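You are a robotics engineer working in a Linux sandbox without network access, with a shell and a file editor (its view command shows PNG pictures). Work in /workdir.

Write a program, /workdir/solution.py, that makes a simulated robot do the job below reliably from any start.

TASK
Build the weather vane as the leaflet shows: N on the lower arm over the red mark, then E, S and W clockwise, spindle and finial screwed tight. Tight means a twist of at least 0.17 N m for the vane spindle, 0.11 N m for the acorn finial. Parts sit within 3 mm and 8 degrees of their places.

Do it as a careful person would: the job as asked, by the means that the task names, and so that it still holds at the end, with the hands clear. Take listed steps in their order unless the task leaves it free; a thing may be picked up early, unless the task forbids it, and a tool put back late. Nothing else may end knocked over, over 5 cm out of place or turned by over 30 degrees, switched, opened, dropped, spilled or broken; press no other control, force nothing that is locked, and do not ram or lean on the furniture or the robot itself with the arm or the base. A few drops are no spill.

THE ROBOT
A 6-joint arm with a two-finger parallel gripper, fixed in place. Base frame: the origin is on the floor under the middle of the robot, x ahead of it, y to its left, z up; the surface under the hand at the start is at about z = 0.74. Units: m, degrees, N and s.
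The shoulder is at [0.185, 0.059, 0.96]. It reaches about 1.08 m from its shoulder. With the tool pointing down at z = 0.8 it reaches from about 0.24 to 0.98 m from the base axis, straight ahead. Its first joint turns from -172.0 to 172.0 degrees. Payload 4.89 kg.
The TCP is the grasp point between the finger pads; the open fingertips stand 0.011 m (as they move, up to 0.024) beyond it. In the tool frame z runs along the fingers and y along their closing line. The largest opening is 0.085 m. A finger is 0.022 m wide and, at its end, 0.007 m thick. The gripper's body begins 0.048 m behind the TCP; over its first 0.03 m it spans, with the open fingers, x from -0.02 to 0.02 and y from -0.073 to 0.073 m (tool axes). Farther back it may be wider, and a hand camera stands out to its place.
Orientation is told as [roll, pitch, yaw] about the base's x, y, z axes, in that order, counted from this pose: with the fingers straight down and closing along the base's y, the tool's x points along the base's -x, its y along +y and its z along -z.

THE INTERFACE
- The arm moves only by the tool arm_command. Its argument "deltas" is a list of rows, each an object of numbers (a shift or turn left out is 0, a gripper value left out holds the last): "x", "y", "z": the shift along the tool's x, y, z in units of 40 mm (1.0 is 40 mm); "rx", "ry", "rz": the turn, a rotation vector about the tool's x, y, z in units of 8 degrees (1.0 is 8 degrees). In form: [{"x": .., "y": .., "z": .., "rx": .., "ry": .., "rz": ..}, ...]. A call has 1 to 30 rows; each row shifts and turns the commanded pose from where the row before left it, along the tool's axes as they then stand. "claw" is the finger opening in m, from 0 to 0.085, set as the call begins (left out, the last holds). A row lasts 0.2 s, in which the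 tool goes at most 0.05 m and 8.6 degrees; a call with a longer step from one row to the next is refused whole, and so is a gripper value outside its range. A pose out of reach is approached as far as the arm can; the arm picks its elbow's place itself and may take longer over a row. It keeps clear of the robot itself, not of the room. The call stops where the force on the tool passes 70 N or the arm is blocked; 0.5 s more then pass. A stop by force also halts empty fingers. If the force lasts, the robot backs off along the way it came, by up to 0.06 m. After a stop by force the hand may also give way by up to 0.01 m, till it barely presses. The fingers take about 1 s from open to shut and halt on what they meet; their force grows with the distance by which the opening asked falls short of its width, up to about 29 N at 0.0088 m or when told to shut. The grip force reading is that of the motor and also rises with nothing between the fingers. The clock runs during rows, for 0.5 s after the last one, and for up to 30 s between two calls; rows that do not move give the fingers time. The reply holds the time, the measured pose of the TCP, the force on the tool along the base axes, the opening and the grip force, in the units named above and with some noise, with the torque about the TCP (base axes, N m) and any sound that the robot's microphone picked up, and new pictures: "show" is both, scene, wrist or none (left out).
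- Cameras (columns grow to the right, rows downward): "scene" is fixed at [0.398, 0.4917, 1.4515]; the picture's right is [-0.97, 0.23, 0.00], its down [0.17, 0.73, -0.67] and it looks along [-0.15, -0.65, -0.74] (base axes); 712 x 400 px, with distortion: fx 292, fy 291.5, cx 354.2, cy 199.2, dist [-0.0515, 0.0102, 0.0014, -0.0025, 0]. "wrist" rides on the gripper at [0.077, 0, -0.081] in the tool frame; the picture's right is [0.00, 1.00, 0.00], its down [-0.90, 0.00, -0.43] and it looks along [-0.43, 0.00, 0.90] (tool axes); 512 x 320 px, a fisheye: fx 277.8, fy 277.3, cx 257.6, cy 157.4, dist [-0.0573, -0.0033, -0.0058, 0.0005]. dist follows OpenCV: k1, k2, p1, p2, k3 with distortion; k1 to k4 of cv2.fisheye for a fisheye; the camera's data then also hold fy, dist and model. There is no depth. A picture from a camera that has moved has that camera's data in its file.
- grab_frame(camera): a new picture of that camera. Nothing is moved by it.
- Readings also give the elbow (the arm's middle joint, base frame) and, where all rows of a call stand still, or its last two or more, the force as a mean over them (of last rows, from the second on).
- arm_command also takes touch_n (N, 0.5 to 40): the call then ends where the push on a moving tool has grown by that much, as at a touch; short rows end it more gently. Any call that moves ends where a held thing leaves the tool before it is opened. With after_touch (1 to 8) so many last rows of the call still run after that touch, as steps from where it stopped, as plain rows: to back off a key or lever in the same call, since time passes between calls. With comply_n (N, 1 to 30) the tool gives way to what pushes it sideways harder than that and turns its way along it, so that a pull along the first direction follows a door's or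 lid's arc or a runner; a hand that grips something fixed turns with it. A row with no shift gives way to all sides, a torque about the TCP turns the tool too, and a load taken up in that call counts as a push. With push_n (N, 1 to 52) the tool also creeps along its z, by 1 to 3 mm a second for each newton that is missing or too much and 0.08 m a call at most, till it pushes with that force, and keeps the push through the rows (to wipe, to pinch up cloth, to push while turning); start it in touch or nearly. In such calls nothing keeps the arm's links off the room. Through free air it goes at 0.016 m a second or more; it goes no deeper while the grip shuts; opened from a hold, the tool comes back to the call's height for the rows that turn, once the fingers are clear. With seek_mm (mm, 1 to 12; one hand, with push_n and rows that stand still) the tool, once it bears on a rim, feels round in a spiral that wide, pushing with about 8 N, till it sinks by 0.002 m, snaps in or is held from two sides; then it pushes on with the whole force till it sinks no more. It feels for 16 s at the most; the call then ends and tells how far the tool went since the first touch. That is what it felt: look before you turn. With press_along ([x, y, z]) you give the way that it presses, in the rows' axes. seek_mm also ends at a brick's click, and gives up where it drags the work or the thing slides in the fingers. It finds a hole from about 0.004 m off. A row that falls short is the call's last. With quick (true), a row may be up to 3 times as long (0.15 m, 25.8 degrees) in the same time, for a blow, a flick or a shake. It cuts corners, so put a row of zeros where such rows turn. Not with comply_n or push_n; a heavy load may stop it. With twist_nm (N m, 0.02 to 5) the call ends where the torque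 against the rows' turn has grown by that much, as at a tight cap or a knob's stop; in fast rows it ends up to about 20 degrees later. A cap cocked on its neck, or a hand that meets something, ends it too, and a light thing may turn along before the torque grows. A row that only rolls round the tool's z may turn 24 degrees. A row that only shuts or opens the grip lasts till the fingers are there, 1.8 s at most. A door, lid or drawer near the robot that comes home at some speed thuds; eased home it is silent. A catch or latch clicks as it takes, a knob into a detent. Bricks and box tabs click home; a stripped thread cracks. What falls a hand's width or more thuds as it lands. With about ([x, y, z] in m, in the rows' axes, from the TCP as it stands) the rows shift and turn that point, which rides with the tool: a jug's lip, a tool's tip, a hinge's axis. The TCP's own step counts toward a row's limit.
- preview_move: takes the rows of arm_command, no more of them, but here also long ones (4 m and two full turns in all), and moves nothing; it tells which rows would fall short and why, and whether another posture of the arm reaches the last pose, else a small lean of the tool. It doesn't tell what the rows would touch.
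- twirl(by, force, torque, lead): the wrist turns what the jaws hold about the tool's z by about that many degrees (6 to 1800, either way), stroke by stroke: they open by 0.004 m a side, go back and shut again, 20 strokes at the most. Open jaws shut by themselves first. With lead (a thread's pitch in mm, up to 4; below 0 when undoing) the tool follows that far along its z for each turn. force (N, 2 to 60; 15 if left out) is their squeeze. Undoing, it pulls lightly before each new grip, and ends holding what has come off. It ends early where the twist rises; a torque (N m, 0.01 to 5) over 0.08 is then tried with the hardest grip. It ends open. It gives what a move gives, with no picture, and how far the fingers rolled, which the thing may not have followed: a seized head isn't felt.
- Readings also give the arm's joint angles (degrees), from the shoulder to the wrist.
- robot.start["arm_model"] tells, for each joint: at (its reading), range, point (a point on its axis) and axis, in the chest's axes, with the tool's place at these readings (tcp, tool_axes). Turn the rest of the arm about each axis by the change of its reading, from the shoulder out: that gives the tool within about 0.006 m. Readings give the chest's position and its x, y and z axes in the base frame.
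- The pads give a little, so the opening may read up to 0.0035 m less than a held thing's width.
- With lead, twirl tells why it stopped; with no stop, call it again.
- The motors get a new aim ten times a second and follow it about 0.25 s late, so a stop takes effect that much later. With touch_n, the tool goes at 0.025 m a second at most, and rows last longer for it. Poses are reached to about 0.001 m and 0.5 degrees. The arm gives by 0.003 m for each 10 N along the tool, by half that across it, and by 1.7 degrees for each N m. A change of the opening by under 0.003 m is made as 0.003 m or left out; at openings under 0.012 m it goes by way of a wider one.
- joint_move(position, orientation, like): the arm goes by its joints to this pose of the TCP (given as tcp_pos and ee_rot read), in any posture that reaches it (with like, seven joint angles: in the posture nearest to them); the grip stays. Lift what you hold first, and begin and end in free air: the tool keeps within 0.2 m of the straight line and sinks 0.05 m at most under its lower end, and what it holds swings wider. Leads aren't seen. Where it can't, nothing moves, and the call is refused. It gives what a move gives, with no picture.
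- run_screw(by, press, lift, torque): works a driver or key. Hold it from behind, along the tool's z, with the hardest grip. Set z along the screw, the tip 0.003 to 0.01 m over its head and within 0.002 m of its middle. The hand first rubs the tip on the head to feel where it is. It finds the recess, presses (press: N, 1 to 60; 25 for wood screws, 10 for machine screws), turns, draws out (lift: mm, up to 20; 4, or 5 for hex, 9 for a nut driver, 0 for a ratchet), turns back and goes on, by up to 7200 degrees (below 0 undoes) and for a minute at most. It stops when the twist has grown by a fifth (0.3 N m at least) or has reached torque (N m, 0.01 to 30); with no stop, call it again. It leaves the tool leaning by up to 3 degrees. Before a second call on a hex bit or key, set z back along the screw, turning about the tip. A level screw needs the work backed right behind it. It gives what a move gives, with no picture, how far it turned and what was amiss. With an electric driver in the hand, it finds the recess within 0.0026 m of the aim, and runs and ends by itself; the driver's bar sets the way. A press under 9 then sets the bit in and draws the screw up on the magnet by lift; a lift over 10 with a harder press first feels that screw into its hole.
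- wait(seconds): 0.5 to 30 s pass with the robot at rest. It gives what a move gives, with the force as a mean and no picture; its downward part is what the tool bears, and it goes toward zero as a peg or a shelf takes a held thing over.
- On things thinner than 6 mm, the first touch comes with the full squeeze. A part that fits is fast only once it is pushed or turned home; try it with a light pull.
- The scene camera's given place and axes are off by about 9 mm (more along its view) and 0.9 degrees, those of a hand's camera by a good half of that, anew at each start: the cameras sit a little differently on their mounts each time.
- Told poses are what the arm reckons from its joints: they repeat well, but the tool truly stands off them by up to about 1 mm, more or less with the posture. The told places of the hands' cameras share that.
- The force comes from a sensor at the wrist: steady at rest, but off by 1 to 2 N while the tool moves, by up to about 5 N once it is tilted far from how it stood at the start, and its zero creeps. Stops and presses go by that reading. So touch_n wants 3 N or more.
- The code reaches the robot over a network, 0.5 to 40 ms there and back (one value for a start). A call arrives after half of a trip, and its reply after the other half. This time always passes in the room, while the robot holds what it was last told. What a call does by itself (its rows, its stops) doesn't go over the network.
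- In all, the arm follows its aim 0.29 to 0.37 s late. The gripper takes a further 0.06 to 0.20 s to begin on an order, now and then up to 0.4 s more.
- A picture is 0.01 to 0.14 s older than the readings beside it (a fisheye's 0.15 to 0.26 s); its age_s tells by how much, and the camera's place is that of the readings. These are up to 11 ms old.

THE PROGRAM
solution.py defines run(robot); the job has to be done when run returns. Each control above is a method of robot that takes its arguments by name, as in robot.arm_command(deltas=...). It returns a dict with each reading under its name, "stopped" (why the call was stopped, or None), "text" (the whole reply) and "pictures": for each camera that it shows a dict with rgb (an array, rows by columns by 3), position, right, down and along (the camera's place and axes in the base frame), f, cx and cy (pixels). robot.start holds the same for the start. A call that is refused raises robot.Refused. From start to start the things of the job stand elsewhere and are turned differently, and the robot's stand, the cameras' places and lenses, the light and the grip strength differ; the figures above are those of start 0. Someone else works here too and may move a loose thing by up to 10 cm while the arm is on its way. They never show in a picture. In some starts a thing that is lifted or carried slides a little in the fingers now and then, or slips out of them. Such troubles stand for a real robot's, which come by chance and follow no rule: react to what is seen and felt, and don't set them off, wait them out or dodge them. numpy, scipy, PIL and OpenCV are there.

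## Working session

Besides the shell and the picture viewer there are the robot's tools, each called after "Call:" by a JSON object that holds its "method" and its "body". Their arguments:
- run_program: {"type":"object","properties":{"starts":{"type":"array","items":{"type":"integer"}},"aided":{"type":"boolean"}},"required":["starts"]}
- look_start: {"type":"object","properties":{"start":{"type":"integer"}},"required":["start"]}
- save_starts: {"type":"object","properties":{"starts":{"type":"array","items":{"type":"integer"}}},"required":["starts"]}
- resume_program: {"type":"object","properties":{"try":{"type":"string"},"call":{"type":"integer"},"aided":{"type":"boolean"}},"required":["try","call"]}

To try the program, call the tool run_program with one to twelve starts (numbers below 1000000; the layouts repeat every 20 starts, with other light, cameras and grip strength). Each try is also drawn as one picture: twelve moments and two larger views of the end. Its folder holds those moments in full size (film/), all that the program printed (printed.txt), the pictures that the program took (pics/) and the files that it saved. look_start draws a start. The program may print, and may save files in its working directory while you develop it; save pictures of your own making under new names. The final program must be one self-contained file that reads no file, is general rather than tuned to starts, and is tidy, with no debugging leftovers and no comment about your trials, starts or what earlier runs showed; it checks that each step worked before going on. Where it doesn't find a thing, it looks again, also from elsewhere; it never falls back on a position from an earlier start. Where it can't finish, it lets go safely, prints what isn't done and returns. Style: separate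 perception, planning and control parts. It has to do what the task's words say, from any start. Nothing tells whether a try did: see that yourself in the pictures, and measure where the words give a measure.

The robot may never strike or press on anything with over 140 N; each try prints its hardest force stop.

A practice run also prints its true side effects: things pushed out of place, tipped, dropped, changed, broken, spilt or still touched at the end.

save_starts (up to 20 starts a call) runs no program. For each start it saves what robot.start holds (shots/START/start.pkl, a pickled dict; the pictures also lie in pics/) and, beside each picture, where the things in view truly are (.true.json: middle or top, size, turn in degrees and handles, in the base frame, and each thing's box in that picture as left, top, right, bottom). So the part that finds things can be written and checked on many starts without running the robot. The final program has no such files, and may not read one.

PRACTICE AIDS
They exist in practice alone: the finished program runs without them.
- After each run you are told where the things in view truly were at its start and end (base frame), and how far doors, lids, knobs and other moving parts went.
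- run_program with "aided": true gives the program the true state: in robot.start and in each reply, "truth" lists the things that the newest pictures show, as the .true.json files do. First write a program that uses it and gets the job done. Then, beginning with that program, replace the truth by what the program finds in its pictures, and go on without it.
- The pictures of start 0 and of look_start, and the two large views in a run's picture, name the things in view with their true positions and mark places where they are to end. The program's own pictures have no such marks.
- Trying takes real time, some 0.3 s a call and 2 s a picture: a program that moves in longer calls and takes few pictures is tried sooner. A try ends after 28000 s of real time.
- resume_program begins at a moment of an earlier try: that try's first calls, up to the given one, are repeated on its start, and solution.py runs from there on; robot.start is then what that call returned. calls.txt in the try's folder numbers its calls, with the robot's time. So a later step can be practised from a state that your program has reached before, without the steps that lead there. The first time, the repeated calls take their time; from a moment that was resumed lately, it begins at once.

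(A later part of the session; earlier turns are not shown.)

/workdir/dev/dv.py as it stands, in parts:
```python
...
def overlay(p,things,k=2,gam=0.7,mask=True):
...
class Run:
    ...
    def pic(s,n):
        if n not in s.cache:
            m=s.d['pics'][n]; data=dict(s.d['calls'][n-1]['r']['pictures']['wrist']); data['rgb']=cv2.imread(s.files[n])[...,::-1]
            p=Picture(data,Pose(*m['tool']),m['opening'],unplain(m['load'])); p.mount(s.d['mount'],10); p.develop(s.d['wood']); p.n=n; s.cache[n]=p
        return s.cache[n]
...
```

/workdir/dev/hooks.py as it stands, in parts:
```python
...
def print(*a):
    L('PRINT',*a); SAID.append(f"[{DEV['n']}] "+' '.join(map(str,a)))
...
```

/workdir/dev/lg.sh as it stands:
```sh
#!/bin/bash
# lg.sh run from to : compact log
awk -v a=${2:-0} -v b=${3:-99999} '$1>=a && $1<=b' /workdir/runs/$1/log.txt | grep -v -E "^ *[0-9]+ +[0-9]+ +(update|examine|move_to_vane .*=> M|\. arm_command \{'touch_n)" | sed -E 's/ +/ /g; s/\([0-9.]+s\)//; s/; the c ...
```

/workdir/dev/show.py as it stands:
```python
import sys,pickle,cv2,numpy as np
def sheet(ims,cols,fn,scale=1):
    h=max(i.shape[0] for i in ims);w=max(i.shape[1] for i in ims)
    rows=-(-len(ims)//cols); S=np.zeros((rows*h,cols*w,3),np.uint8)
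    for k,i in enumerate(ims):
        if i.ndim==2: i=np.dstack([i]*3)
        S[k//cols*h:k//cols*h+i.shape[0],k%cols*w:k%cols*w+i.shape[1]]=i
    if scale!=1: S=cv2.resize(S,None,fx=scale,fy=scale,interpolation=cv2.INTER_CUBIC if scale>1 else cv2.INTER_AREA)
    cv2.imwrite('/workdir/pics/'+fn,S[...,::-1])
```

```bash
cd /workdir; cat src/g_plan*
```

```text
# ======================================================================================================================
# Planning
# ======================================================================================================================

class Kinematics:
    """The arm's elbow-up posture in closed form, with the link lengths of the robot's own model."""
    BASE_LIMIT, BEND_LIMITS, ROLL_LIMIT, LINK_RADIUS = -104.0, (18.0, 150.0), 168.0, 0.06

    def __init__(self, start):
        model = start["arm_model"]
        point, axis = np.array(model["point"]), np.array(model["axis"])
        side = axis[1]
        self.shoulder = point[0] + start["chest position"]
        self.upper_arm = np.linalg.norm(np.cross(point[3] - point[1], side))
        self.forearm = np.linalg.norm(np.cross(point[4] - point[3], side))
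        self.offset = float((point[5] - point[0]) @ side)
        self.wrist = float((point[5] - point[6]) @ axis[5])
        self.hand = float((model["tcp"] - point[5]) @ axis[6])

    def solve(self, tool):
        """Base angle, elbow bend, wrist roll, and the corners of the links from the elbow to the wrist."""
        along = tool.R[:, 2]
        centre = tool.p - along * self.hand
        reach = centre - self.shoulder
        base = bearing(reach) - np.degrees(np.arcsin(min(self.offset / np.hypot(reach[0], reach[1]), 1.0)))
        side = heading(base + 90.0)
        axis = unit(np.cross(side, along))
        knuckle = centre + axis * self.wrist
        chord = knuckle - side * self.offset - self.shoulder
        span = np.linalg.norm(chord)
        cosine = (span ** 2 - self.upper_arm ** 2 - self.forearm ** 2) / (2 * self.upper_arm * self.forearm)
        bend = np.degrees(np.arccos(np.clip(cosine, -1.0, 1.0)))
        roll = np.degrees(np.arctan2(np.cross(axis, tool.R[:, 0]) @ along, axis @ tool.R[:, 0]))
        ahead = (self.upper_arm ** 2 - self.forearm ** 2 + span ** 2) / (2 * span)
        rise = np.sqrt(max(self.upper_arm ** 2 - ahead ** 2, 0.0))
        elbow = self.shoulder + unit(chord) * ahead + unit(np.cross(chord, side)) * rise
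        return base, bend, roll, np.array([elbow, self.shoulder + chord, knuckle, centre])

    def allows(self, tool):
        base, bend, roll, links = self.solve(tool)
        off_body = self.radius(links[3]) > 0.27 and self.radius(links[1]) > 0.21 + 0.3 * (self.shoulder - links[1])[2]
        return (base > self.BASE_LIMIT and self.BEND_LIMITS[0] < bend < self.BEND_LIMITS[1] and off_body
                and abs(roll) < self.ROLL_LIMIT and abs(heading(base + 90.0) @ tool.R[:, 2]) < 0.85)

    def radius(self, point):
        return float(np.hypot(*(point - self.shoulder)[:2]))

    def drawn_in(self, tool):
        """The pose, brought nearer to the shoulder as far as it takes to be in reach."""
        inward = -heading(bearing(tool.p - self.shoulder))
        for _ in range(60):
            if self.solve(tool)[1] > self.BEND_LIMITS[0]:
                break
            tool = tool.shifted(inward * 0.005)
        return tool

    def glide(self, a, b):
        """Poses from a to b along an arc about the shoulder, rolling the way that the wrist has room for."""
        def split(tool):
            lean = swing(-UP, tool.R[:, 2])
            base, _, roll, _ = self.solve(tool)
            yaw = base - roll + wrap(bearing(-(turn(-lean) @ tool.R)[:, 0]) - base + roll)
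            return np.array([self.radius(tool.p), bearing(tool.p - self.shoulder), tool.p[2], yaw, *lean])

        first, last = split(a), split(b)
        count = int(max(a.gap(b)[0] / 0.02, abs(first[3] - last[3]) / 8, np.linalg.norm(first[4:] - last[4:]) / 6)) + 1
        return [Pose(self.shoulder * (1, 1, 0) + heading(q[1]) * q[0] + UP * q[2], turn(q[4:]) @ hand_rotation(q[3]))
                for q in np.linspace(first, last, count + 1)]


class Space:
    """The room that things leave to the hand, the arm's links and a carried part."""
    FAR = 0.06

    def __init__(self, arm, things):
        self.arm, self.things = arm, list(things)
        self.points = np.vstack([np.full((1, 3), 9.0)] + [thing.cloud for thing in self.things])
        self.tree, self.columns = cKDTree(self.points), np.ascontiguousarray(self.points.T, np.float32)

    def without(self, *things):
        return Space(self.arm, [thing for thing in self.things if thing not in things])

    def distance(self, points):
        return float(min(self.tree.query(points, distance_upper_bound=0.2)[0].min(), 0.2))

    def room(self, tool, opening, shut_to=None, load=None):
        """The least distance to anything, with the fingers at an opening or on their way from it to another."""
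        boxes = hand_boxes(opening) if shut_to is None else np.vstack([hand_boxes(opening), finger_boxes(shut_to)])
        corners = self.arm.solve(tool)[3]
        links = np.vstack([np.linspace(a, b, n) for a, b, n in zip(corners, corners[1:], (14, 5, 4))])
        least = min(self.FAR, self.distance(links) - self.arm.LINK_RADIUS)
        local = np.float32(tool.R.T) @ (self.columns - np.float32(tool.p[:, None]))
        low, high = np.ascontiguousarray(boxes.transpose(1, 2, 0)[..., None], np.float32)
        local = local.compress(((local > low.min(1) - self.FAR) & (local < high.max(1) + self.FAR)).all(0), axis=1)
        squares = sum((np.minimum(np.maximum(row, a), b) - row) ** 2 for row, a, b in zip(local, low, high))
        least = min(least, float(np.sqrt(squares.min(initial=1.0))))
        if load:
            least = min(least, self.distance((tool * load.pose)(load.kind.cloud[::3])))
        return least

    def lying_on(self, thing):
        """The things that a part would meet if it were lifted straight up."""
        found = []
        for other in self.things:
            if other.kind not in FIXTURES and np.linalg.norm(other.middle - thing.middle) < 0.3:
                cloud = other.cloud
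                if any(np.any(inside(piece[:, :2], cloud, 2 * MM) & (cloud[:, 2] > piece[:, 2].max() - 2 * MM))
                       for piece in map(thing.pose, thing.kind.pieces)):
                    found.append(other)
        return found


def above_table(tool, opening):
    """How high the lowest corner of the hand stands over the table."""
    boxes = hand_boxes(opening)
    return float(tool.p[2] + np.minimum(boxes[:, 0] * tool.R[2], boxes[:, 1] * tool.R[2]).sum(1).min() - TABLE_Z)


@dataclass
class Grasp:
    """A way to take a part: the hand's pose, the part as it then sits in the hand, the fingers' openings, and the
    pose from which the hand comes in. In a loose grasp the part may turn as the fingers shut."""
    tool: Pose
    load: Thing
    width: float
    opening: float
    cost: float
    hover: Pose = None
    loose: bool = False

    def tool_for(self, pose):
        """The hand's pose that puts the part at this pose."""
        return pose * self.load.pose.inverse()

    def varied(self, gap, lift, penalty):
        """The same grasp with a gap beside each pad on the way in, and the hand a little higher on the part."""
        tool = self.tool.raised(lift)
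        load = Thing(self.load.kind, tool.inverse() * self.tool * self.load.pose)
        opening = float(np.clip(self.width + 2 * gap, 0.016, MAX_OPENING))
        return replace(self, tool=tool, load=load, opening=opening, cost=self.cost + penalty)


@dataclass
class Move:
    """A grasp and the pose to which it takes the part; the fingers let go this much above it."""
    grasp: Grasp
    goal: Pose
    short: float = 0.0


def pinches(thing):
    """Grips from every side, which hold a small lying part well enough to drag it."""
    kind = thing.kind
    belly = thing.pose(np.array(kind.grips[-1].point) * MM) if kind.round else thing.middle
    for angle in range(0, 180, 15):
        along, across = ((thing.cloud - belly) @ heading(angle + side) for side in (0, 90))
        span = along[abs(across) < 12 * MM]
        point = thing.pose.inverse()(belly + heading(angle) * (span.min() + span.max()) / 2)
        if np.ptp(span) < 0.07:
            yield Grip(point / MM, heading(angle) @ thing.pose.R, np.ptp(span) / MM,
                       np.clip((belly[2] - thing.bottom) / MM - 1.2, 1.8, 6), loose=True)


def grasps(thing, tilts, dragging=False):
    """All ways to put the pads on a part, with their closing line level and their corners off what it rests on."""
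    kind, grips = thing.kind, list(thing.kind.grips)
    if dragging:
        grips += kind.handles or (pinches(thing) if thing.rest else ())
    for order, grip in enumerate(grips):
        point, width = thing.pose(np.array(grip.point) * MM), grip.width * MM
        height = (point[2] - max(thing.bottom, TABLE_Z)) / MM
        spins = range(0, 180, 15) if kind.round and not grip.loose else (0,)
        for spin, sign, tilt in product(spins, (1, -1), tilts):
            axis = sign * thing.pose.R @ turn(UP * spin) @ grip.axis
            if abs(axis[2]) > (0.15 if kind.round else 0.4):
                continue
            R = hand_rotation(bearing(axis) - 90, tilt)
            for shift in (0.0, 3.0, 5.5, 8.0, 9.6):
                depth = min(grip.depth, (height - 1.1 - (11 - shift) * abs(R[2, 0])) / -R[2, 2])
                if depth >= 0.65 * min(grip.depth, 8):
                    tool = Pose(point + R @ (shift * MM * np.sign(R[2, 0]), 0, depth * MM - fingertip(width)), R)
                    held = Thing(kind, tool.inverse() * thing.pose.turned(swing(axis, R[:, 1]), point))
                    cost = (12 if grip.loose else 3 * order) + abs(tilt) / 10 + shift / 4
                    yield Grasp(tool, held, width, width, cost, loose=grip.loose)
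                    break


class Planner:
    """Chooses grasps, places, views and ways."""
    TILTS = (0, 10, -10, 20, -20, 32, -32, 45, -45, 55, -55)
    DRAG_HEIGHT = 5 * MM

    def __init__(self, arm):
        self.arm = arm
        self.failed = []

    def failures(self, tool):
        """How often a pose like this one, or one above or below it, has already gone wrong."""
        return sum(np.hypot(*(tool.p - other.p)[:2]) < 0.05 and tool.gap(other)[1] < 8 for other in self.failed)

    def allows(self, tool):
        return self.arm.allows(tool) and self.failures(tool) < 2

    def strain(self, tool):
        return abs(self.arm.solve(tool)[2]) / 300 + 4.0 * self.failures(tool)

    def clear_grasps(self, thing, space, tilts=TILTS, dragging=False):
        """The grasps that are in reach and touch nothing else, best first. Unless the part is only to be dragged, the
        hand can rise straight from them."""
        own, found = Space(self.arm, [thing]), []
        for grasp in filter(lambda g: self.allows(g.tool), grasps(thing, tilts, dragging)):
            for variant in ((9 * MM, 0, 0), (4 * MM, 0, 1), (9 * MM, 2 * MM, 3), (4 * MM, 2 * MM, 4)):
                varied = grasp.varied(*variant)
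                room = space.room(varied.tool, varied.opening, varied.width)
                if min(room, above_table(varied.tool, varied.width)) > 0.8 * MM \
                        and own.room(varied.tool, varied.opening) > 1 * MM:
                    varied.cost += max(0.0, 2.0 - room / 0.005) + self.strain(varied.tool)
                    found.append(varied)
                    break
        for grasp in sorted(found, key=lambda g: g.cost):
            height = max(0.035, thing.cloud[:, 2].max() - grasp.tool.p[2] + 0.01)
            grasp.hover = self.exit(grasp.tool, grasp.opening, space, height, dragging)
            if grasp.hover and (dragging or self.can_rise(grasp.tool, grasp.width, space, 0.5 * MM)):
                yield grasp

    def can_rise(self, tool, opening, space, margin):
        return all(space.room(self.arm.drawn_in(tool.raised(h)), opening) > margin for h in (0, 0.02, 0.05, 0.09, 0.14))

    def exit(self, tool, opening, space, height, low):
        """A pose to which the hand can back off in a straight line, and from which it can rise: about that much
        higher, or if it may stay low, behind it."""
        back = -tool.R[:, 2]
        shifts = [UP * height + back * 0.025]
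        if low and back[2] < 0.9:
            shifts += [way * far for far in (0.05, 0.09, 0.13) for way in (back, unit(back * (1, 1, 0)) + UP * 0.2)]
        for end in (self.arm.drawn_in(tool.shifted(shift)) for shift in shifts):
            line = (Pose(p, tool.R) for p in np.linspace(tool.p, end.p, 6)[1:-1])
            if self.arm.allows(end) and self.can_rise(end, opening, space, 4 * MM) \
                    and all(space.room(pose, opening) > 0.8 * MM for pose in line):
                return end
        return None

    def easy_to_take(self, thing, space):
        """Whether the hand has ample room to take a part by its best grip from straight above."""
        options = list(grasps(thing, (0,)))
        return not space.lying_on(thing) and any(
            self.can_rise(grasp.tool, grasp.width + 0.02, space, 8 * MM)
            for grasp in options if grasp.cost < options[0].cost + 3 and self.arm.allows(grasp.tool))

    def easy_to_right(self, thing, space):
        """Whether the hand can lean over a lying part far enough to stand it up."""
        return any(angle_between(grasp.tool.R[:, 2], -thing.pose.R[:, 2]) < 50
                   for grasp in self.clear_grasps(thing, space, (45, -45, 55, -55)))

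    def wrench(self, thing, space):
        """A leaning grasp on a screw part's thickest girth, with room to turn it clockwise."""
        own, options = Space(self.arm, [thing]), []
        for grasp in grasps(thing, (35,)):
            grasp.opening = grasp.width + 0.02
            turned = [grasp.tool.turned(UP * angle, thing.pose.p) for angle in (0, -20, -40, -60)]
            poses = turned + [tool.shifted(-0.07 * tool.R[:, 2]) for tool in turned]
            if grasp.width > 0.02 and all(map(self.allows, poses)) and own.room(grasp.tool, grasp.opening) > 2 * MM:
                room = min(space.room(tool, grasp.opening) for tool in poses)
                if room > 2 * MM:
                    lean = abs(wrap(bearing(turned[1].R[:, 2]) - bearing(thing.pose.p - self.arm.shoulder)))
                    options.append((lean / 90 + self.strain(grasp.tool) - room / 0.01, grasp))
        return min(options, key=lambda option: option[0], default=(0, None))[1]

    def aligner(self, play, seat, space):
        """Poses with the open fingers on both sides of where a part should lie, and backed off from there; or None."""
        options = []
        for spot, flip, tilt in product(play.spots, (0, 180), (0, 15, -15, 40, -40, 55, -55)):
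            R = hand_rotation(seat.yaw + flip, tilt)
            line = [Pose(seat(np.array(spot) * MM) - R[:, 2] * (fingertip(play.opening * MM) + back), R)
                    for back in (0.0, 0.025, 0.05)]
            if all(self.allows(tool) and space.room(tool, MAX_OPENING) > 4 * MM for tool in line) \
                    and self.can_rise(line[-1], MAX_OPENING, space, 4 * MM):
                options.append((self.strain(line[0]) + abs(tilt) / 10, line[0], line[-1]))
        return min(options, key=lambda option: option[0])[1:] if options else None

    def move(self, thing, goals, space, slide=0.0, most_tilt=50.0):
        """The best move of a part to one of these poses, or None. It may be left to slide that far down its post."""
        space = space.without(thing)
        if space.lying_on(thing):
            return None
        for grasp in self.clear_grasps(thing, space):
            options = [(cost, goal, short) for goal in goals
                       for cost, short in self.release(grasp, goal, space, slide, most_tilt)]
            if options:
                return Move(grasp, *min(options, key=lambda option: option[0])[1:])
        return None

    def drag(self, thing, space, table):
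        """A move that draws a part level out of a cramped place, to where it is easy to take; or None."""
        space = space.without(thing)
        flat = cKDTree(space.points[:, :2])
        lanes = [self.lane(thing, heading(angle), space, flat, table) for angle in range(0, 360, 15)]
        lanes = sorted((lane for lane in lanes if lane), key=len)
        for grasp in self.clear_grasps(thing, space, (*self.TILTS, 63), True) if lanes else ():
            for lane in lanes:
                goal = lane[-1].raised(TABLE_Z - self.DRAG_HEIGHT - thing.bottom)
                if all(self.arm.allows(tool) and space.room(tool, grasp.width) > 2 * MM
                       for tool in (grasp.tool.shifted(pose.p - thing.pose.p) for pose in lane)):
                    for _, short in self.release(grasp, goal, space, 0.015, 70.0):
                        return Move(grasp, goal, short)
        return None

    def lane(self, thing, direction, space, flat, table):
        """The poses of a part as it is drawn one way until it lies in the open, or None if something bars that."""
        poses = []
        for distance in np.arange(0.01, 0.3, 0.01):
            moved = Thing(thing.kind, thing.pose.shifted(direction * distance + UP * self.DRAG_HEIGHT))
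            poses.append(moved.pose)
            if space.distance(moved.cloud) < 3 * MM or not inside(table, moved.middle, 0.06):
                break
            if distance > 0.03 and flat.query(moved.cloud[::3, :2], distance_upper_bound=0.02)[0].min() > 0.01 \
                    and inside(table, moved.cloud, 0.01).all() and self.easy_to_take(moved, space):
                return poses
        return None

    def rework(self, thing, seat, space, most_tilt):
        """The best move of a part that is already on its post or in its socket down to its seat, or None."""
        for grasp in self.clear_grasps(thing, space):
            for _, short in self.release(grasp, Pose(seat.p, thing.pose.R), space, 0.0, most_tilt):
                return Move(grasp, seat, short)
        return None

    def release(self, grasp, goal, space, slide, most_tilt):
        """If a grasp can bring its part to a goal: the cost, and how far above it the hand has to stop."""
        tool = grasp.tool_for(goal)
        if angle_between(tool.R[:, 2], -UP) > most_tilt or not all(map(self.allows, (tool, tool.raised(0.1)))):
            return
        lowest = min(above_table(tool, grasp.width), above_table(tool, grasp.opening))
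        for short in np.arange(0.0, slide + MM, 3 * MM):
            if lowest + short < 0.5 * MM:
                continue
            room = space.room(tool.raised(short), grasp.opening, grasp.width)
            if room > (2.5 * MM if short else 0.8 * MM):
                over = min(space.room(tool.raised(short + h), grasp.opening) for h in (0.02, 0.05))
                if over > 2 * MM:
                    yield short / 0.01 + max(0.0, 1.0 - over / 0.02) + self.strain(tool), short
                return

    def blockers(self, thing, space, movable):
        """The loose things that keep the hand from a part."""
        others = [other for other in movable if other is not thing]
        on_top = [other for other in space.without(thing).lying_on(thing) if other in others]
        if on_top:
            return on_top
        near = [Space(self.arm, [o]) for o in others if np.linalg.norm(o.middle - thing.middle) < o.kind.radius + 0.15]
        choices = [(grasp.cost, [s.things[0] for s in near if s.room(grasp.tool, grasp.opening, grasp.width) < 3 * MM])
                   for grasp in self.clear_grasps(thing, space.without(*movable))]
        return min((c for c in choices if c[1]), key=lambda c: c[0] + 3 * len(c[1]), default=(0, []))[1]

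    def free_spots(self, thing, rest, bench):
        """Resting poses for a part on open table, well away from the vane; a letter stands in the rack."""
        table, foot, space = bench.table, bench.foot, Space(self.arm, bench.things())
        if thing.kind in LETTERS and rest == 0:
            slots = [rack.pose * slot for rack in bench.fixed if rack.kind is RACK for slot in RACK_SLOTS]
            return [slot.turned(UP * spin) for slot in slots for spin in (0, 180)
                    if space.distance(slot.raised(0.04).p[None]) > 0.02]
        places = np.array(list(product(*map(np.arange, table.min(0), table.max(0), (0.03, 0.03)))))
        places = places[inside(table, places, 0.08) & (np.linalg.norm(places - foot.p[:2], axis=1) > 0.23)]
        radii = np.linalg.norm(places - self.arm.shoulder[:2], axis=1)
        others, spots = space.without(thing), []
        flat = cKDTree(others.points[:, :2])
        for place, yaw in product(places[(radii > 0.42) & (radii < 0.8)], range(0, 360, 45)):
            pose = thing.kind.resting(rest, place, thing.pose.yaw + yaw)
            outline = pose(thing.kind.cloud[::len(thing.kind.cloud) // 40 + 1])[:, :2]
            room = flat.query(outline, distance_upper_bound=0.1)[0].min()
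            if room > 0.02 and inside(table, outline, 0.04).all() \
                    and np.linalg.norm(outline - foot.p[:2], axis=1).min() > 0.17:
                way = np.linalg.norm(place - thing.middle[:2])
                spots.append((max(way, 0.2 - way) - 6 * min(room, 0.08), pose))
        poses = [pose for _, pose in sorted(spots, key=lambda spot: spot[0])[:32]]
        if 60 < abs(rest) < 100:
            return [pose for pose in poses if self.easy_to_right(Thing(thing.kind, pose), others)] or poses
        return poses

    def view(self, target, distance, yaw, tilt, space, opening, aim=(0.0, 10.0)):
        """A clear pose, as like the one asked for as can be, from which the camera sees the target."""
        ray = EYE.R @ turn((aim[1], aim[0], 0)) @ UP
        changes = product((0, 20, -20, 45, -45, 75, -75, 120, -120, 180), (0, -15, 15, -30, 30), (0, 0.04, 0.09, 0.16))
        for swivel, nod, farther in sorted(changes, key=lambda c: abs(c[0]) / 30 + abs(c[1]) / 12 + c[2] / 0.04):
            R = hand_rotation(yaw + swivel, tilt + nod)
            tool = Pose(target - R @ (EYE.p + ray * (distance + farther)), R)
            if self.arm.allows(tool) and not self.failures(tool) and above_table(tool, opening) > 0.07 \
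                    and space.room(tool, opening) > 0.03:
                return tool
        return None

    def way(self, a, b, space, opening, load=None):
        """Poses from a to b: up, across as low as is clear, and down."""
        def room(tool):
            return space.room(tool, opening, load=load)

        least, best = 0.7 * min(room(a), room(b), 0.02), None
        for height in np.arange(min(a.p[2], b.p[2]), 1.3, 0.025):
            ends = [end.raised(max(0.0, height - end.p[2])) for end in (a, b)]
            rise, fall = ([self.arm.drawn_in(end.raised(h)) for h in np.arange(0.01, top.p[2] - end.p[2], 0.02)]
                          for end, top in zip((a, b), ends))
            across = [self.arm.drawn_in(tool) for tool in self.arm.glide(*ends)]
            spare = np.inf
            for tool in across + rise + fall:
                from_ends = min(np.linalg.norm((tool.p - end.p)[:2]) for end in (a, b))
                hang = (tool * load.pose)(load.kind.corners)[:, 2].min() - TABLE_Z if load else np.inf
                spare = min(spare, min(room(tool), hang, above_table(tool, opening) - 0.01)
                            - min(least + 0.3 * from_ends, 0.03))
                if best and spare < best[0]:
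                    break
            if best is None or spare > best[0]:
                best = spare, rise + across + fall[::-1] + [b]
            if spare >= 0:
                break
        return best[1]
```

```bash
cd /workdir; dev/lg.sh 032_start76 60 203 200; cat dev/dv.py | head -80
```

```text
 68 124 track_foot [pic38 pic40 pic42 pic44 pic46 pic48 pic50 pic52 pic54 pic56 pic58 pic60 pic62 pic64 pic66 pic68] => True [foot@[412, -352, 62]y-134l0<err[-0.5, 0.3, -0.7] y-134 l0>] 
 68 124 found letter rack@[625, -118, 12]y66l0
 68 124 found cradle@[823, -179, 6]y-132l0
 68 124 found peg block@[479, -585, 16]y-153l0
 68 124 found compass arm@[499, -237, 10]y-47l0<err[-0.4, -0.1, 0.0] y-47 l0>
 68 124 found compass arm@[925, -134, 19]y42l5<err[0.8, -1.4, -0.3] y42 l5>
 68 124 found iron skirt@[625, -380, 11]y1l0<err[0.3, -0.8, 0.0] y-19 l0>
 68 124 found vane arrow@[461, -683, 28]y-45l0<err[-0.0, -0.2, -0.0] y-45 l0>
 68 124 found large copper ball@[188, -445, 21]y0l0<err[-0.6, -0.2, 0.0] y-109 l0>
 68 124 found iron washer@[412, -187, 4]y1l0<err[-0.2, -0.3, 0.0] y119 l0>
 68 124 found small copper ball@[337, -269, 16]y-54l84<err[0.3, -0.1, 1.9] y-153 l0>
 68 124 found acorn finial@[310, -435, 12]y141l83
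 68 124 found wide brass collar@[247, -382, 8]y-0l0<err[-0.2, -0.4, -0.5] y-147 l0>
 68 124 found spindle@[348, -661, 54]y6l0<err[0.2, -0.5, -0.5] y-97 l0>
 68 124 found small brass ring@[548, -470, 4]y-0l0<err[-0.1, -0.6, 0.0] y132 l0>
 68 124 found letter W@[611, -151, 41]y-114l0<err[-0.2, -0.5, 0.5] y-114 l0>
 68 124 found letter E@[667, -22, 41]y-114l0<err[-0.3, -1.2, 0.5] y-114 l0>
 68 124 found small brass ring@[427, -533, 4]y-0l0<err[-0.2, -0.8, 0.0] y132 l0>
 68 124 found letter S@[583, -215, 41]y-114l0<err[-0.2, -0.7, 0.5] y-114 l0>
 68 124 found letter N@[639, -86, 40]y-114l0<err[-0.3, -0.5, 0.5] y-114 l0>
 68 124 read_letters
 74 160 found letter W@[610, -150, 41]y-113l0<err[-1.1, 0.3, 0.5] y-114 l0>
 74 160 found letter N@[638, -86, 41]y-114l0<err[-1.0, 0.3, 0.5] y-114 l0>
 74 160 found letter E@[666, -22, 41]y-114l0<err[-0.7, -0.6, 0.5] y-114 l0>
 74 160 found letter S@[582, -214, 41]y-112l0<err[-0.7, 0.2, 0.5] y-114 l0>
 74 160 complete iron skirt
 78 172 found iron skirt@[625, -380, 11]y0l0<err[-0.0, -0.7, 0.0] y-19 l0>
 78 172 pick iron skirt@[625, -380, 11]y0l0<err[-0.0, -0.7, 0.0] y-19 l0> G(P[625.0, -379.7, 761.4]y135.1l180 w52/70 c0.0)
 80 177 last_look iron skirt@[625, -380, 11]y0l0<err[-0.0, -0.7, 0.0] y-19 l0> pic80 => P[0.1, -0.1, 0.0]y-0.0l0 
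 82 182 feel P[625.1, -379.8, 761.4]y135.1l180 5 => True P[625.2, -379.5, 760.7]y135.4l180[0.2, -0.5, -0.4] 
 84 184 . {'claw': 0.0} [0.6249, -0.3799, 0.7619] w 0.0521 F [-0.1, -0.7, -0.4] 
 85 186 insert iron skirt M(G(P[625.0, -379.7, 761.4]y135.1l180 w52/70 c0.0) -> P[411.5, -351.7, 751.8]y-14.3l0 s48)
 87 191 track_foot [pic87] => True [foot@[412, -351, 62]y-134l0<err[-0.5, 0.7, -0.7] y-134 l0>] 
 89 195 INJECT DROP iron skirt [0.411, -0.3509, 0.8675]
 91 198 . {'claw': 0.0} [0.411, -0.3511, 0.8673] w 0.0133 F [-0.7, -0.4, 0.4] 
 91 198 PRINT The iron skirt: the iron skirt left the fingers.
 91 198 recover iron skirt
 97 211 track_foot [pic95 pic97] => True [foot@[412, -352, 62]y-134l0<err[-0.4, 0.3, -0.7] y-134 l0>] 
 97 211 seen_on_vane iron skirt [pic95 pic97] => iron skirt@[412, -352, 23]y-134l0<err[-0.4, -0.7, -0.2] y-33 l0> 
 97 211 on_vane iron skirt => iron skirt@[412, -352, 23]y-134l0<err[-0.4, -0.7, -0.2] y-33 l0> 
 97 211 complete iron skirt
 101 223 track_foot [pic99 pic101] => True [foot@[412, -352, 62]y-134l0<err[-0.5, 0.5, -0.7] y-134 l0>] 
 101 223 seen_on_vane iron skirt [pic99 pic101] => iron skirt@[412, -352, 23]y-134l0<err[-0.5, -0.5, -0.2] y-33 l0> 
 101 223 on_vane iron skirt => iron skirt@[412, -352, 23]y-134l0<err[-0.5, -0.5, -0.2] y-33 l0> 
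 101 223 complete large copper ball
 105 234 found large copper ball@[189, -445, 21]y0l0<err[-0.4, 0.0, -0.0] y-109 l0>
 105 234 pick large copper ball@[189, -445, 21]y0l0<err[-0.4, 0.0, -0.0] y-109 l0> G(P[188.6, -445.0, 764.9]y90.0l180 w48/66 c0.0)
 107 239 last_look large copper ball@[189, -445, 21]y0l0<err[-0.4, 0.0, -0.0] y-109 l0> pic107 => P[0.4, -0.5, -0.0]y0.0l0 
 109 243 feel P[189.1, -445.5, 764.9]y90.0l180 5 => True P[188.9, -445.3, 765.3]y89.8l180[-0.2, -0.3, -0.4] 
 110 245 . {'claw': 0.0} [0.1887, -0.4454, 0.7655] w 0.0475 F [0.0, 0.1, 2.5] 
 111 247 insert large copper ball M(G(P[188.6, -445.0, 764.9]y90.0l180 w48/66 c0.0) -> P[411.5, -351.5, 773.8]y30.6l0 s21)
 113 252 track_foot [pic113] => True [foot@[412, -351, 62]y-134l0<err[-0.3, 0.5, -0.7] y-134 l0>] 
 115 259 feel P[411.7, -351.5, 818.2]y120.6l180 4 => True P[412.1, -351.7, 818.4]y120.6l180[-0.1, -0.5, -4.2] 
 121 272 track_foot [pic119 pic121] => True [foot@[411, -352, 62]y-134l0<err[-0.5, 0.5, -0.7] y-134 l0>] 
 121 272 seen_on_vane large copper ball [pic119 pic121] => large copper ball@[411, -352, 55]y-134l0<err[-0.5, -0.5, -0.2] y-77 l0> 
 121 272 on_vane large copper ball => large copper ball@[411, -352, 55]y-134l0<err[-0.5, -0.5, -0.2] y-77 l0> 
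 121 272 complete wide brass collar
 125 283 found wide brass collar@[247, -382, 8]y0l0<err[0.4, -0.3, -0.5] y-147 l0>
 125 283 pick wide brass collar@[247, -382, 8]y0l0<err[0.4, -0.3, -0.5] y-147 l0> G(P[247.4, -382.3, 765.1]y105.2l180 w29/47 c0.0)
 127 287 last_look wide brass collar@[247, -382, 8]y0l0<err[0.4, -0.3, -0.5] y-147 l0> pic127 => P[0.2, -0.3, -0.0]y0.0l0 
 129 291 feel P[247.6, -382.7, 765.1]y105.2l180 5 => True P[247.0, -382.6, 764.9]y105.3l180[0.2, -0.4, 0.1] 
 134 297 . {'claw': 0.0} [0.2484, -0.383, 0.7653] w 0.0289 F [-0.2, -0.7, -0.3] 
 135 298 insert wide brass collar M(G(P[247.4, -382.3, 765.1]y105.2l180 w29/47 c0.0) -> P[411.5, -351.5, 815.8]y15.5l0 s0)
 137 303 track_foot [pic137] => True [foot@[412, -352, 62]y-134l0<err[-0.5, 0.4, -0.7] y-134 l0>] 
 139 309 feel P[411.4, -351.7, 839.4]y120.4l180 4 => False P[411.7, -352.0, 841.4]y120.4l180[0.7, -0.8, -0.4] 
 145 322 track_foot [pic143 pic145] => True [foot@[411, -352, 62]y-134l0<err[-0.5, 0.3, -0.7] y-134 l0>] 
 145 322 seen_on_vane wide brass collar [pic143 pic145] => wide brass collar@[412, -351, 84]y-134l0<err[-0.4, -0.1, -0.2] y-133 l0> 
 145 322 on_vane wide brass collar => wide brass collar@[412, -351, 84]y-134l0<err[-0.4, -0.1, -0.2] y-133 l0> 
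 145 322 complete compass arm
 145 322 clear_the_way compass arm
 155 346 found small copper ball@[337, -269, 14]y0l0<err[0.4, -0.1, -0.0] y-153 l0>
 155 346 set_aside small copper ball@[337, -269, 14]y0l0<err[0.4, -0.1, -0.0] y-153 l0>
 155 346 pick small copper ball@[337, -269, 14]y0l0<err[0.4, -0.1, -0.0] y-153 l0> G(P[337.4, -269.1, 766.3]y120.0l180 w32/50 c0.0)
 157 352 last_look small copper ball@[337, -269, 14]y0l0<err[0.4, -0.1, -0.0] y-153 l0> pic157 => P[0.2, -0.0, -0.0]y0.0l0 
 159 356 feel P[337.5, -269.1, 766.3]y120.0l180 5 => True P[337.9, -269.3, 766.0]y119.8l180[0.3, -0.7, -0.4] 
 160 358 . {'claw': 0.0} [0.3378, -0.2694, 0.7661] w 0.0315 F [0.3, -0.8, -0.5] 
 161 359 put_down M(G(P[337.4, -269.1, 766.3]y120.0l180 w32/50 c0.0) -> P[189.7, -480.6, 740.0]y-45.0l0 s0)
 163 367 feel P[189.7, -480.6, 762.3]y75.0l180 3.5 => False P[189.5, -481.1, 766.0]y74.9l180[0.6, -0.4, -0.3] 
 169 378 found small brass ring@[548, -469, 4]y-0l0<err[-0.0, -0.2, 0.0] y132 l0>
 169 378 set_aside small brass ring@[548, -469, 4]y-0l0<err[-0.0, -0.2, 0.0] y132 l0>
 169 378 pick small brass ring@[548, -469, 4]y-0l0<err[-0.0, -0.2, 0.0] y132 l0> G(P[548.0, -469.2, 765.4]y119.7l180 w20/38 c0.0)
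 171 383 last_look small brass ring@[548, -469, 4]y-0l0<err[-0.0, -0.2, 0.0] y132 l0> pic171 => P[0.3, -0.1, 0.0]y0.0l0 
 173 388 feel P[548.3, -469.3, 765.4]y119.7l180 5 => True P[548.2, -469.6, 765.7]y119.6l179[0.3, -0.8, -0.2] 
 178 392 . {'claw': 0.0} [0.5492, -0.4693, 0.7646] w 0.0198 F [0.5, -0.8, -0.1] 
 179 394 put_down M(G(P[548.0, -469.2, 765.4]y119.7l180 w20/38 c0.0) -> P[639.7, -420.6, 740.0]y-0.3l0 s0)
 181 400 feel P[639.7, -420.6, 761.4]y119.7l180 3.5 => False P[639.5, -419.8, 764.7]y120.1l180[0.3, -0.9, -0.2] 
 187 411 found acorn finial@[311, -435, 12]y141l83
 187 411 set_aside acorn finial@[311, -435, 12]y141l83
 187 411 pick acorn finial@[311, -435, 12]y141l83 G(P[310.0, -436.0, 768.9]y50.8l180 w24/42 c0.2)
 189 418 last_look acorn finial@[311, -435, 12]y141l83 pic189 => P[-0.7, -0.6, 0.0]y0.1l0 
 191 423 feel P[310.0, -436.0, 768.9]y50.9l180 5 => True P[310.1, -435.5, 768.3]y50.9l180[0.7, -1.0, 0.0] 
 193 425 . {'claw': 0.0} [0.3102, -0.4359, 0.7692] w 0.0247 F [0.7, -1.0, -0.7] 
 194 427 put_down M(G(P[310.0, -436.0, 768.9]y50.8l180 w24/42 c0.2) -> P[251.8, -590.8, 749.5]y-174.2l83 s0)
 196 433 feel P[249.8, -571.6, 764.9]y95.8l180 3.5 => False P[250.0, -570.3, 769.2]y96.0l180[0.5, -0.9, 0.0] 
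 202 446 found compass arm@[498, -237, 10]y-47l0<err[-0.6, 0.0, -0.0] y-47 l0>
 202 446 pick compass arm@[498, -237, 10]y-47l0<err[-0.6, 0.0, -0.0] y-47 l0> G(P[498.4, -237.0, 765.3]y132.8l180 w22/40 c0.0)
import sys,pickle,glob,time,os
sys.path.insert(0,'/workdir/dev')
from show import sheet
for f in sorted(glob.glob('/workdir/src/[a-z]_*.py')): exec(compile(open(f).read(),f,'exec'))
np.set_printoptions(precision=2,suppress=True,linewidth=170)
def pose_of(o): return Pose(o['tcp_pos'],Rotation.from_euler('xyz',o['ee_rot'],degrees=True).as_matrix()@FINGERS_DOWN)
def pics_of(L,err=np.zeros(6),margin=18,wood=None):
    P=[Picture(l['pic'],pose_of(l['o']),l['o']['width']) for l in L]
    for p in P: p.mount(err,margin)
    if wood is None: wood=wood_colour(P[5:10] if len(P)>10 else P)
    for p in P: p.develop(wood)
    return P
def overlay(p,things,k=2,gam=0.7,mask=True):
    im=cv2.resize(np.uint8(255*(p.rgb/255)**gam),None,fx=k,fy=k,interpolation=cv2.INTER_CUBIC)
    if mask:
        c,_=cv2.findContours(cv2.resize(np.uint8(p.free),None,fx=k,fy=k,interpolation=cv2.INTER_NEAREST),cv2.RETR_LIST,cv2.CHAIN_APPROX_NONE); cv2.drawContours(im,c,-1,(255,0,255),1)
    for t in things:
        if not p.faces(t): continue
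        for _,uv in contours(p.camera,t.kind.pieces,t.pose):
            cv2.polylines(im,[np.int32(((uv+0.5)*k-0.5)*16)],False,(0,255,255),1,cv2.LINE_AA,4)
    return im

def grid(im,m,step=0.01):
    im=np.ascontiguousarray(np.uint8(np.clip(im,0,255)))
    k=int(round(step/m.cell))
    im[::k,::k]=(0,255,255); im[1::k*5,::k*5]=(255,0,0);im[::k*5,1::k*5]=(255,0,0)
    return im
NAMES={'vane foot':FOOT,'iron skirt':SKIRT,'large copper ball':LARGE_BALL,'wide brass collar':COLLAR,'compass arm':ARM,'iron washer':WASHER,'small copper ball':SMALL_BALL,'small brass ring':RING,'vane arrow':ARROW,'east letter':EAST,'north letter':NORTH,'west letter':WEST,'south letter':SOUTH,'vane spindle':SPINDLE,'acorn finial':FINIAL}
PARTS=[SKIRT,LARGE_BALL,COLLAR,ARM,ARM,WASHER,SPINDLE,*LETTERS,SMALL_BALL,RING,ARROW,RING,FINIAL]
def compare(found,truth):
    out=[]
    for t in found:
        c=[u for u in truth if NAMES.get(u['name']) is t.kind]
        if not c: out.append(f"{t.kind.name[-6:]}:?f{getattr(t,'fill',0):.2f}"); continue
        u=min(c,key=lambda u:np.linalg.norm(u['centre']-t.middle)); e=(t.middle-u['centre'])*1000
        y=wrap(t.pose.yaw-u['yaw']); y=0 if t.kind.round and t.pose.lean<20 else (wrap(2*y)/2 if t.kind in(ARM,WEST) else y)
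        bad=np.abs(e).max()>3 or abs(y)>4 or abs(t.pose.lean-u['tilt'])>4
        out.append((f"**{t.kind.name}:{e.round(0)} y{y:.0f} l{t.pose.lean:.0f}/{u['tilt']}" if bad else f"{t.kind.name[-6:]}:{np.abs(e).max():.1f}")+f" f{getattr(t,'fill',0):.2f}")
    return ' | '.join(out)
KINDS={k.name:k for k in PARTS+[FOOT,LEAFLET,*FIXTURES]}
def unplain(t): return None if t is None else Thing(KINDS[t[0]],Pose(t[1],t[2]))
class Run:
    def __init__(s,name):
        s.dir=glob.glob(f'/workdir/runs/{name}*')[0] if not os.path.isdir(f'/workdir/runs/{name}') else f'/workdir/runs/{name}'
        s.d=pickle.load(open(s.dir+'/log.pkl','rb')); s.cache={}
        s.files=dict(zip(sorted(s.d['pics']),sorted(glob.glob(s.dir+'/pics/*_wrist.png'),key=lambda f:int(os.path.basename(f).split('_')[0]))[-len(s.d['pics']):]))
    def pic(s,n):
        if n not in s.cache:
            m=s.d['pics'][n]; data=dict(s.d['calls'][n-1]['r']['pictures']['wrist']); data['rgb']=cv2.imread(s.files[n])[...,::-1]
            p=Picture(data,Pose(*m['tool']),m['opening'],unplain(m['load'])); p.mount(s.d['mount'],10); p.develop(s.d['wood']); p.n=n; s.cache[n]=p
        return s.cache[n]
    def bench(s,st):
        b=Bench(); b.table=st['table']; b.foot=None if st['foot'] is None else Pose(*st['foot']); b.fixed=[unplain(t) for t in st['fixed']]; b.loose=[unplain(t) for t in st['loose']]; b.built=[STEPS[i] for i in st['built']]; b.facing=st['facing']; return b
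    def events(s,name): return [e for e in s.d['events'] if e['name']==name]
    def truth(s,n=None):
        T={}
        for c in s.d['calls'][:n]:
            for t in c['r'].get('truth') or []: T[(t['name'],tuple(np.round(t['centre'],2)))]=t
        return list(T.values())
    def update(s,e):
        b=s.bench(e['state']); P=[s.pic(n) for n in e['args'][0]]
        D=[t for t in b.loose+b.fixed if len(e['args'])>2 and any(t.kind.name==u[0] and np.allclose(t.pose.p,u[1]) for u in e['args'][2])]
        b.update(P,e['args'][1],D); return b,P
def crop(a,uv,r=40,k=3):
    a=np.pad(a,((r,r),(r,r))+((0,0),)*(a.ndim-2)); u,v=np.int32(np.clip(uv,0,(511,319))); return np.uint8(np.clip(cv2.resize(a[v:v+2*r,u:u+2*r],None,fx=k,fy=k,interpolation=cv2.INTER_CUBIC),0,255))
def zoom(p,c,things=(),r=40,k=4,tones=True):
    uv=p.camera.project(np.array(c)); im=overlay(p,things,k=k); u,v=np.int32(np.clip(uv,0,(511,319)))
    im=np.pad(im,((r*k,r*k),(r*k,r*k),(0,0)))[v*k:(v+2*r)*k,u*k:(u+2*r)*k]
    return [im]+[crop(np.dstack([p.tone('brass')+p.tone('copper')*.5,p.tone('pale'),p.tone('iron')])*255,uv,r,k)]*tones

def truths(r,n):
    T=[]
    for c in r.d['calls'][max(0,n-70):n][::-1]:
        for t in c['r'].get('truth') or []:
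            if not any(u['name']==t['name'] and (np.linalg.norm(np.subtract(u['centre'],t['centre']))<.02 or t['name'] not in('compass arm','small brass ring')) for u in T): T.append(t)
    return T
```

```bash
cd /workdir/dev; export OMP_NUM_THREADS=1; cat > x60.py <<'E'
from dv import *
r=Run(sys.argv[1]); name=sys.argv[2]
last=None
for i,c in enumerate(r.d['calls']):
    for t in c['r'].get('truth') or []:
        if t['name']==name:
            s=(tuple(np.round(t['centre'],3)),round(t['tilt']))
            if s!=last: print(i+1,s)
            last=s
E
python3 x60.py 032_start76 "iron washer"; python3 - <<'E'
from dv import *
r=Run('032_start76')
print(r.d['events'][-1]['state']['table'])
ims=[overlay(r.pic(n),[],k=1,mask=False) for n in (200,202,217,219,221,223,249,251,275,277,279,281)]
sheet(ims,3,'a.png')
E
```

```text
1 ((np.float64(0.412), np.float64(-0.187), np.float64(0.744)), 0)
213 ((np.float64(0.163), np.float64(-0.072), np.float64(0.23)), 76)
214 ((np.float64(0.902), np.float64(-0.475), np.float64(0.016)), 90)
215 ((np.float64(0.979), np.float64(-0.491), np.float64(0.004)), 0)
[[ 1.32 -0.17]
 [ 1.31 -0.13]
 [ 1.3  -0.1 ]
 [ 1.29 -0.1 ]
 [ 1.25 -0.04]
 [ 1.23 -0.02]
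 [ 1.21 -0.  ]
 [ 1.    0.2 ]
 [ 0.91  0.29]
 [ 0.88  0.32]
 [ 0.86  0.32]
 [ 0.83  0.29]
 [ 0.21 -0.33]
 [-0.11 -0.64]
 [-0.11 -0.66]
 [-0.11 -0.67]
 [-0.04 -0.74]
 [ 0.03 -0.82]
 [ 0.3  -1.08]
 [ 0.45 -1.08]
 [ 0.45 -1.08]
 [ 1.13 -0.4 ]
 [ 1.31 -0.18]]
```

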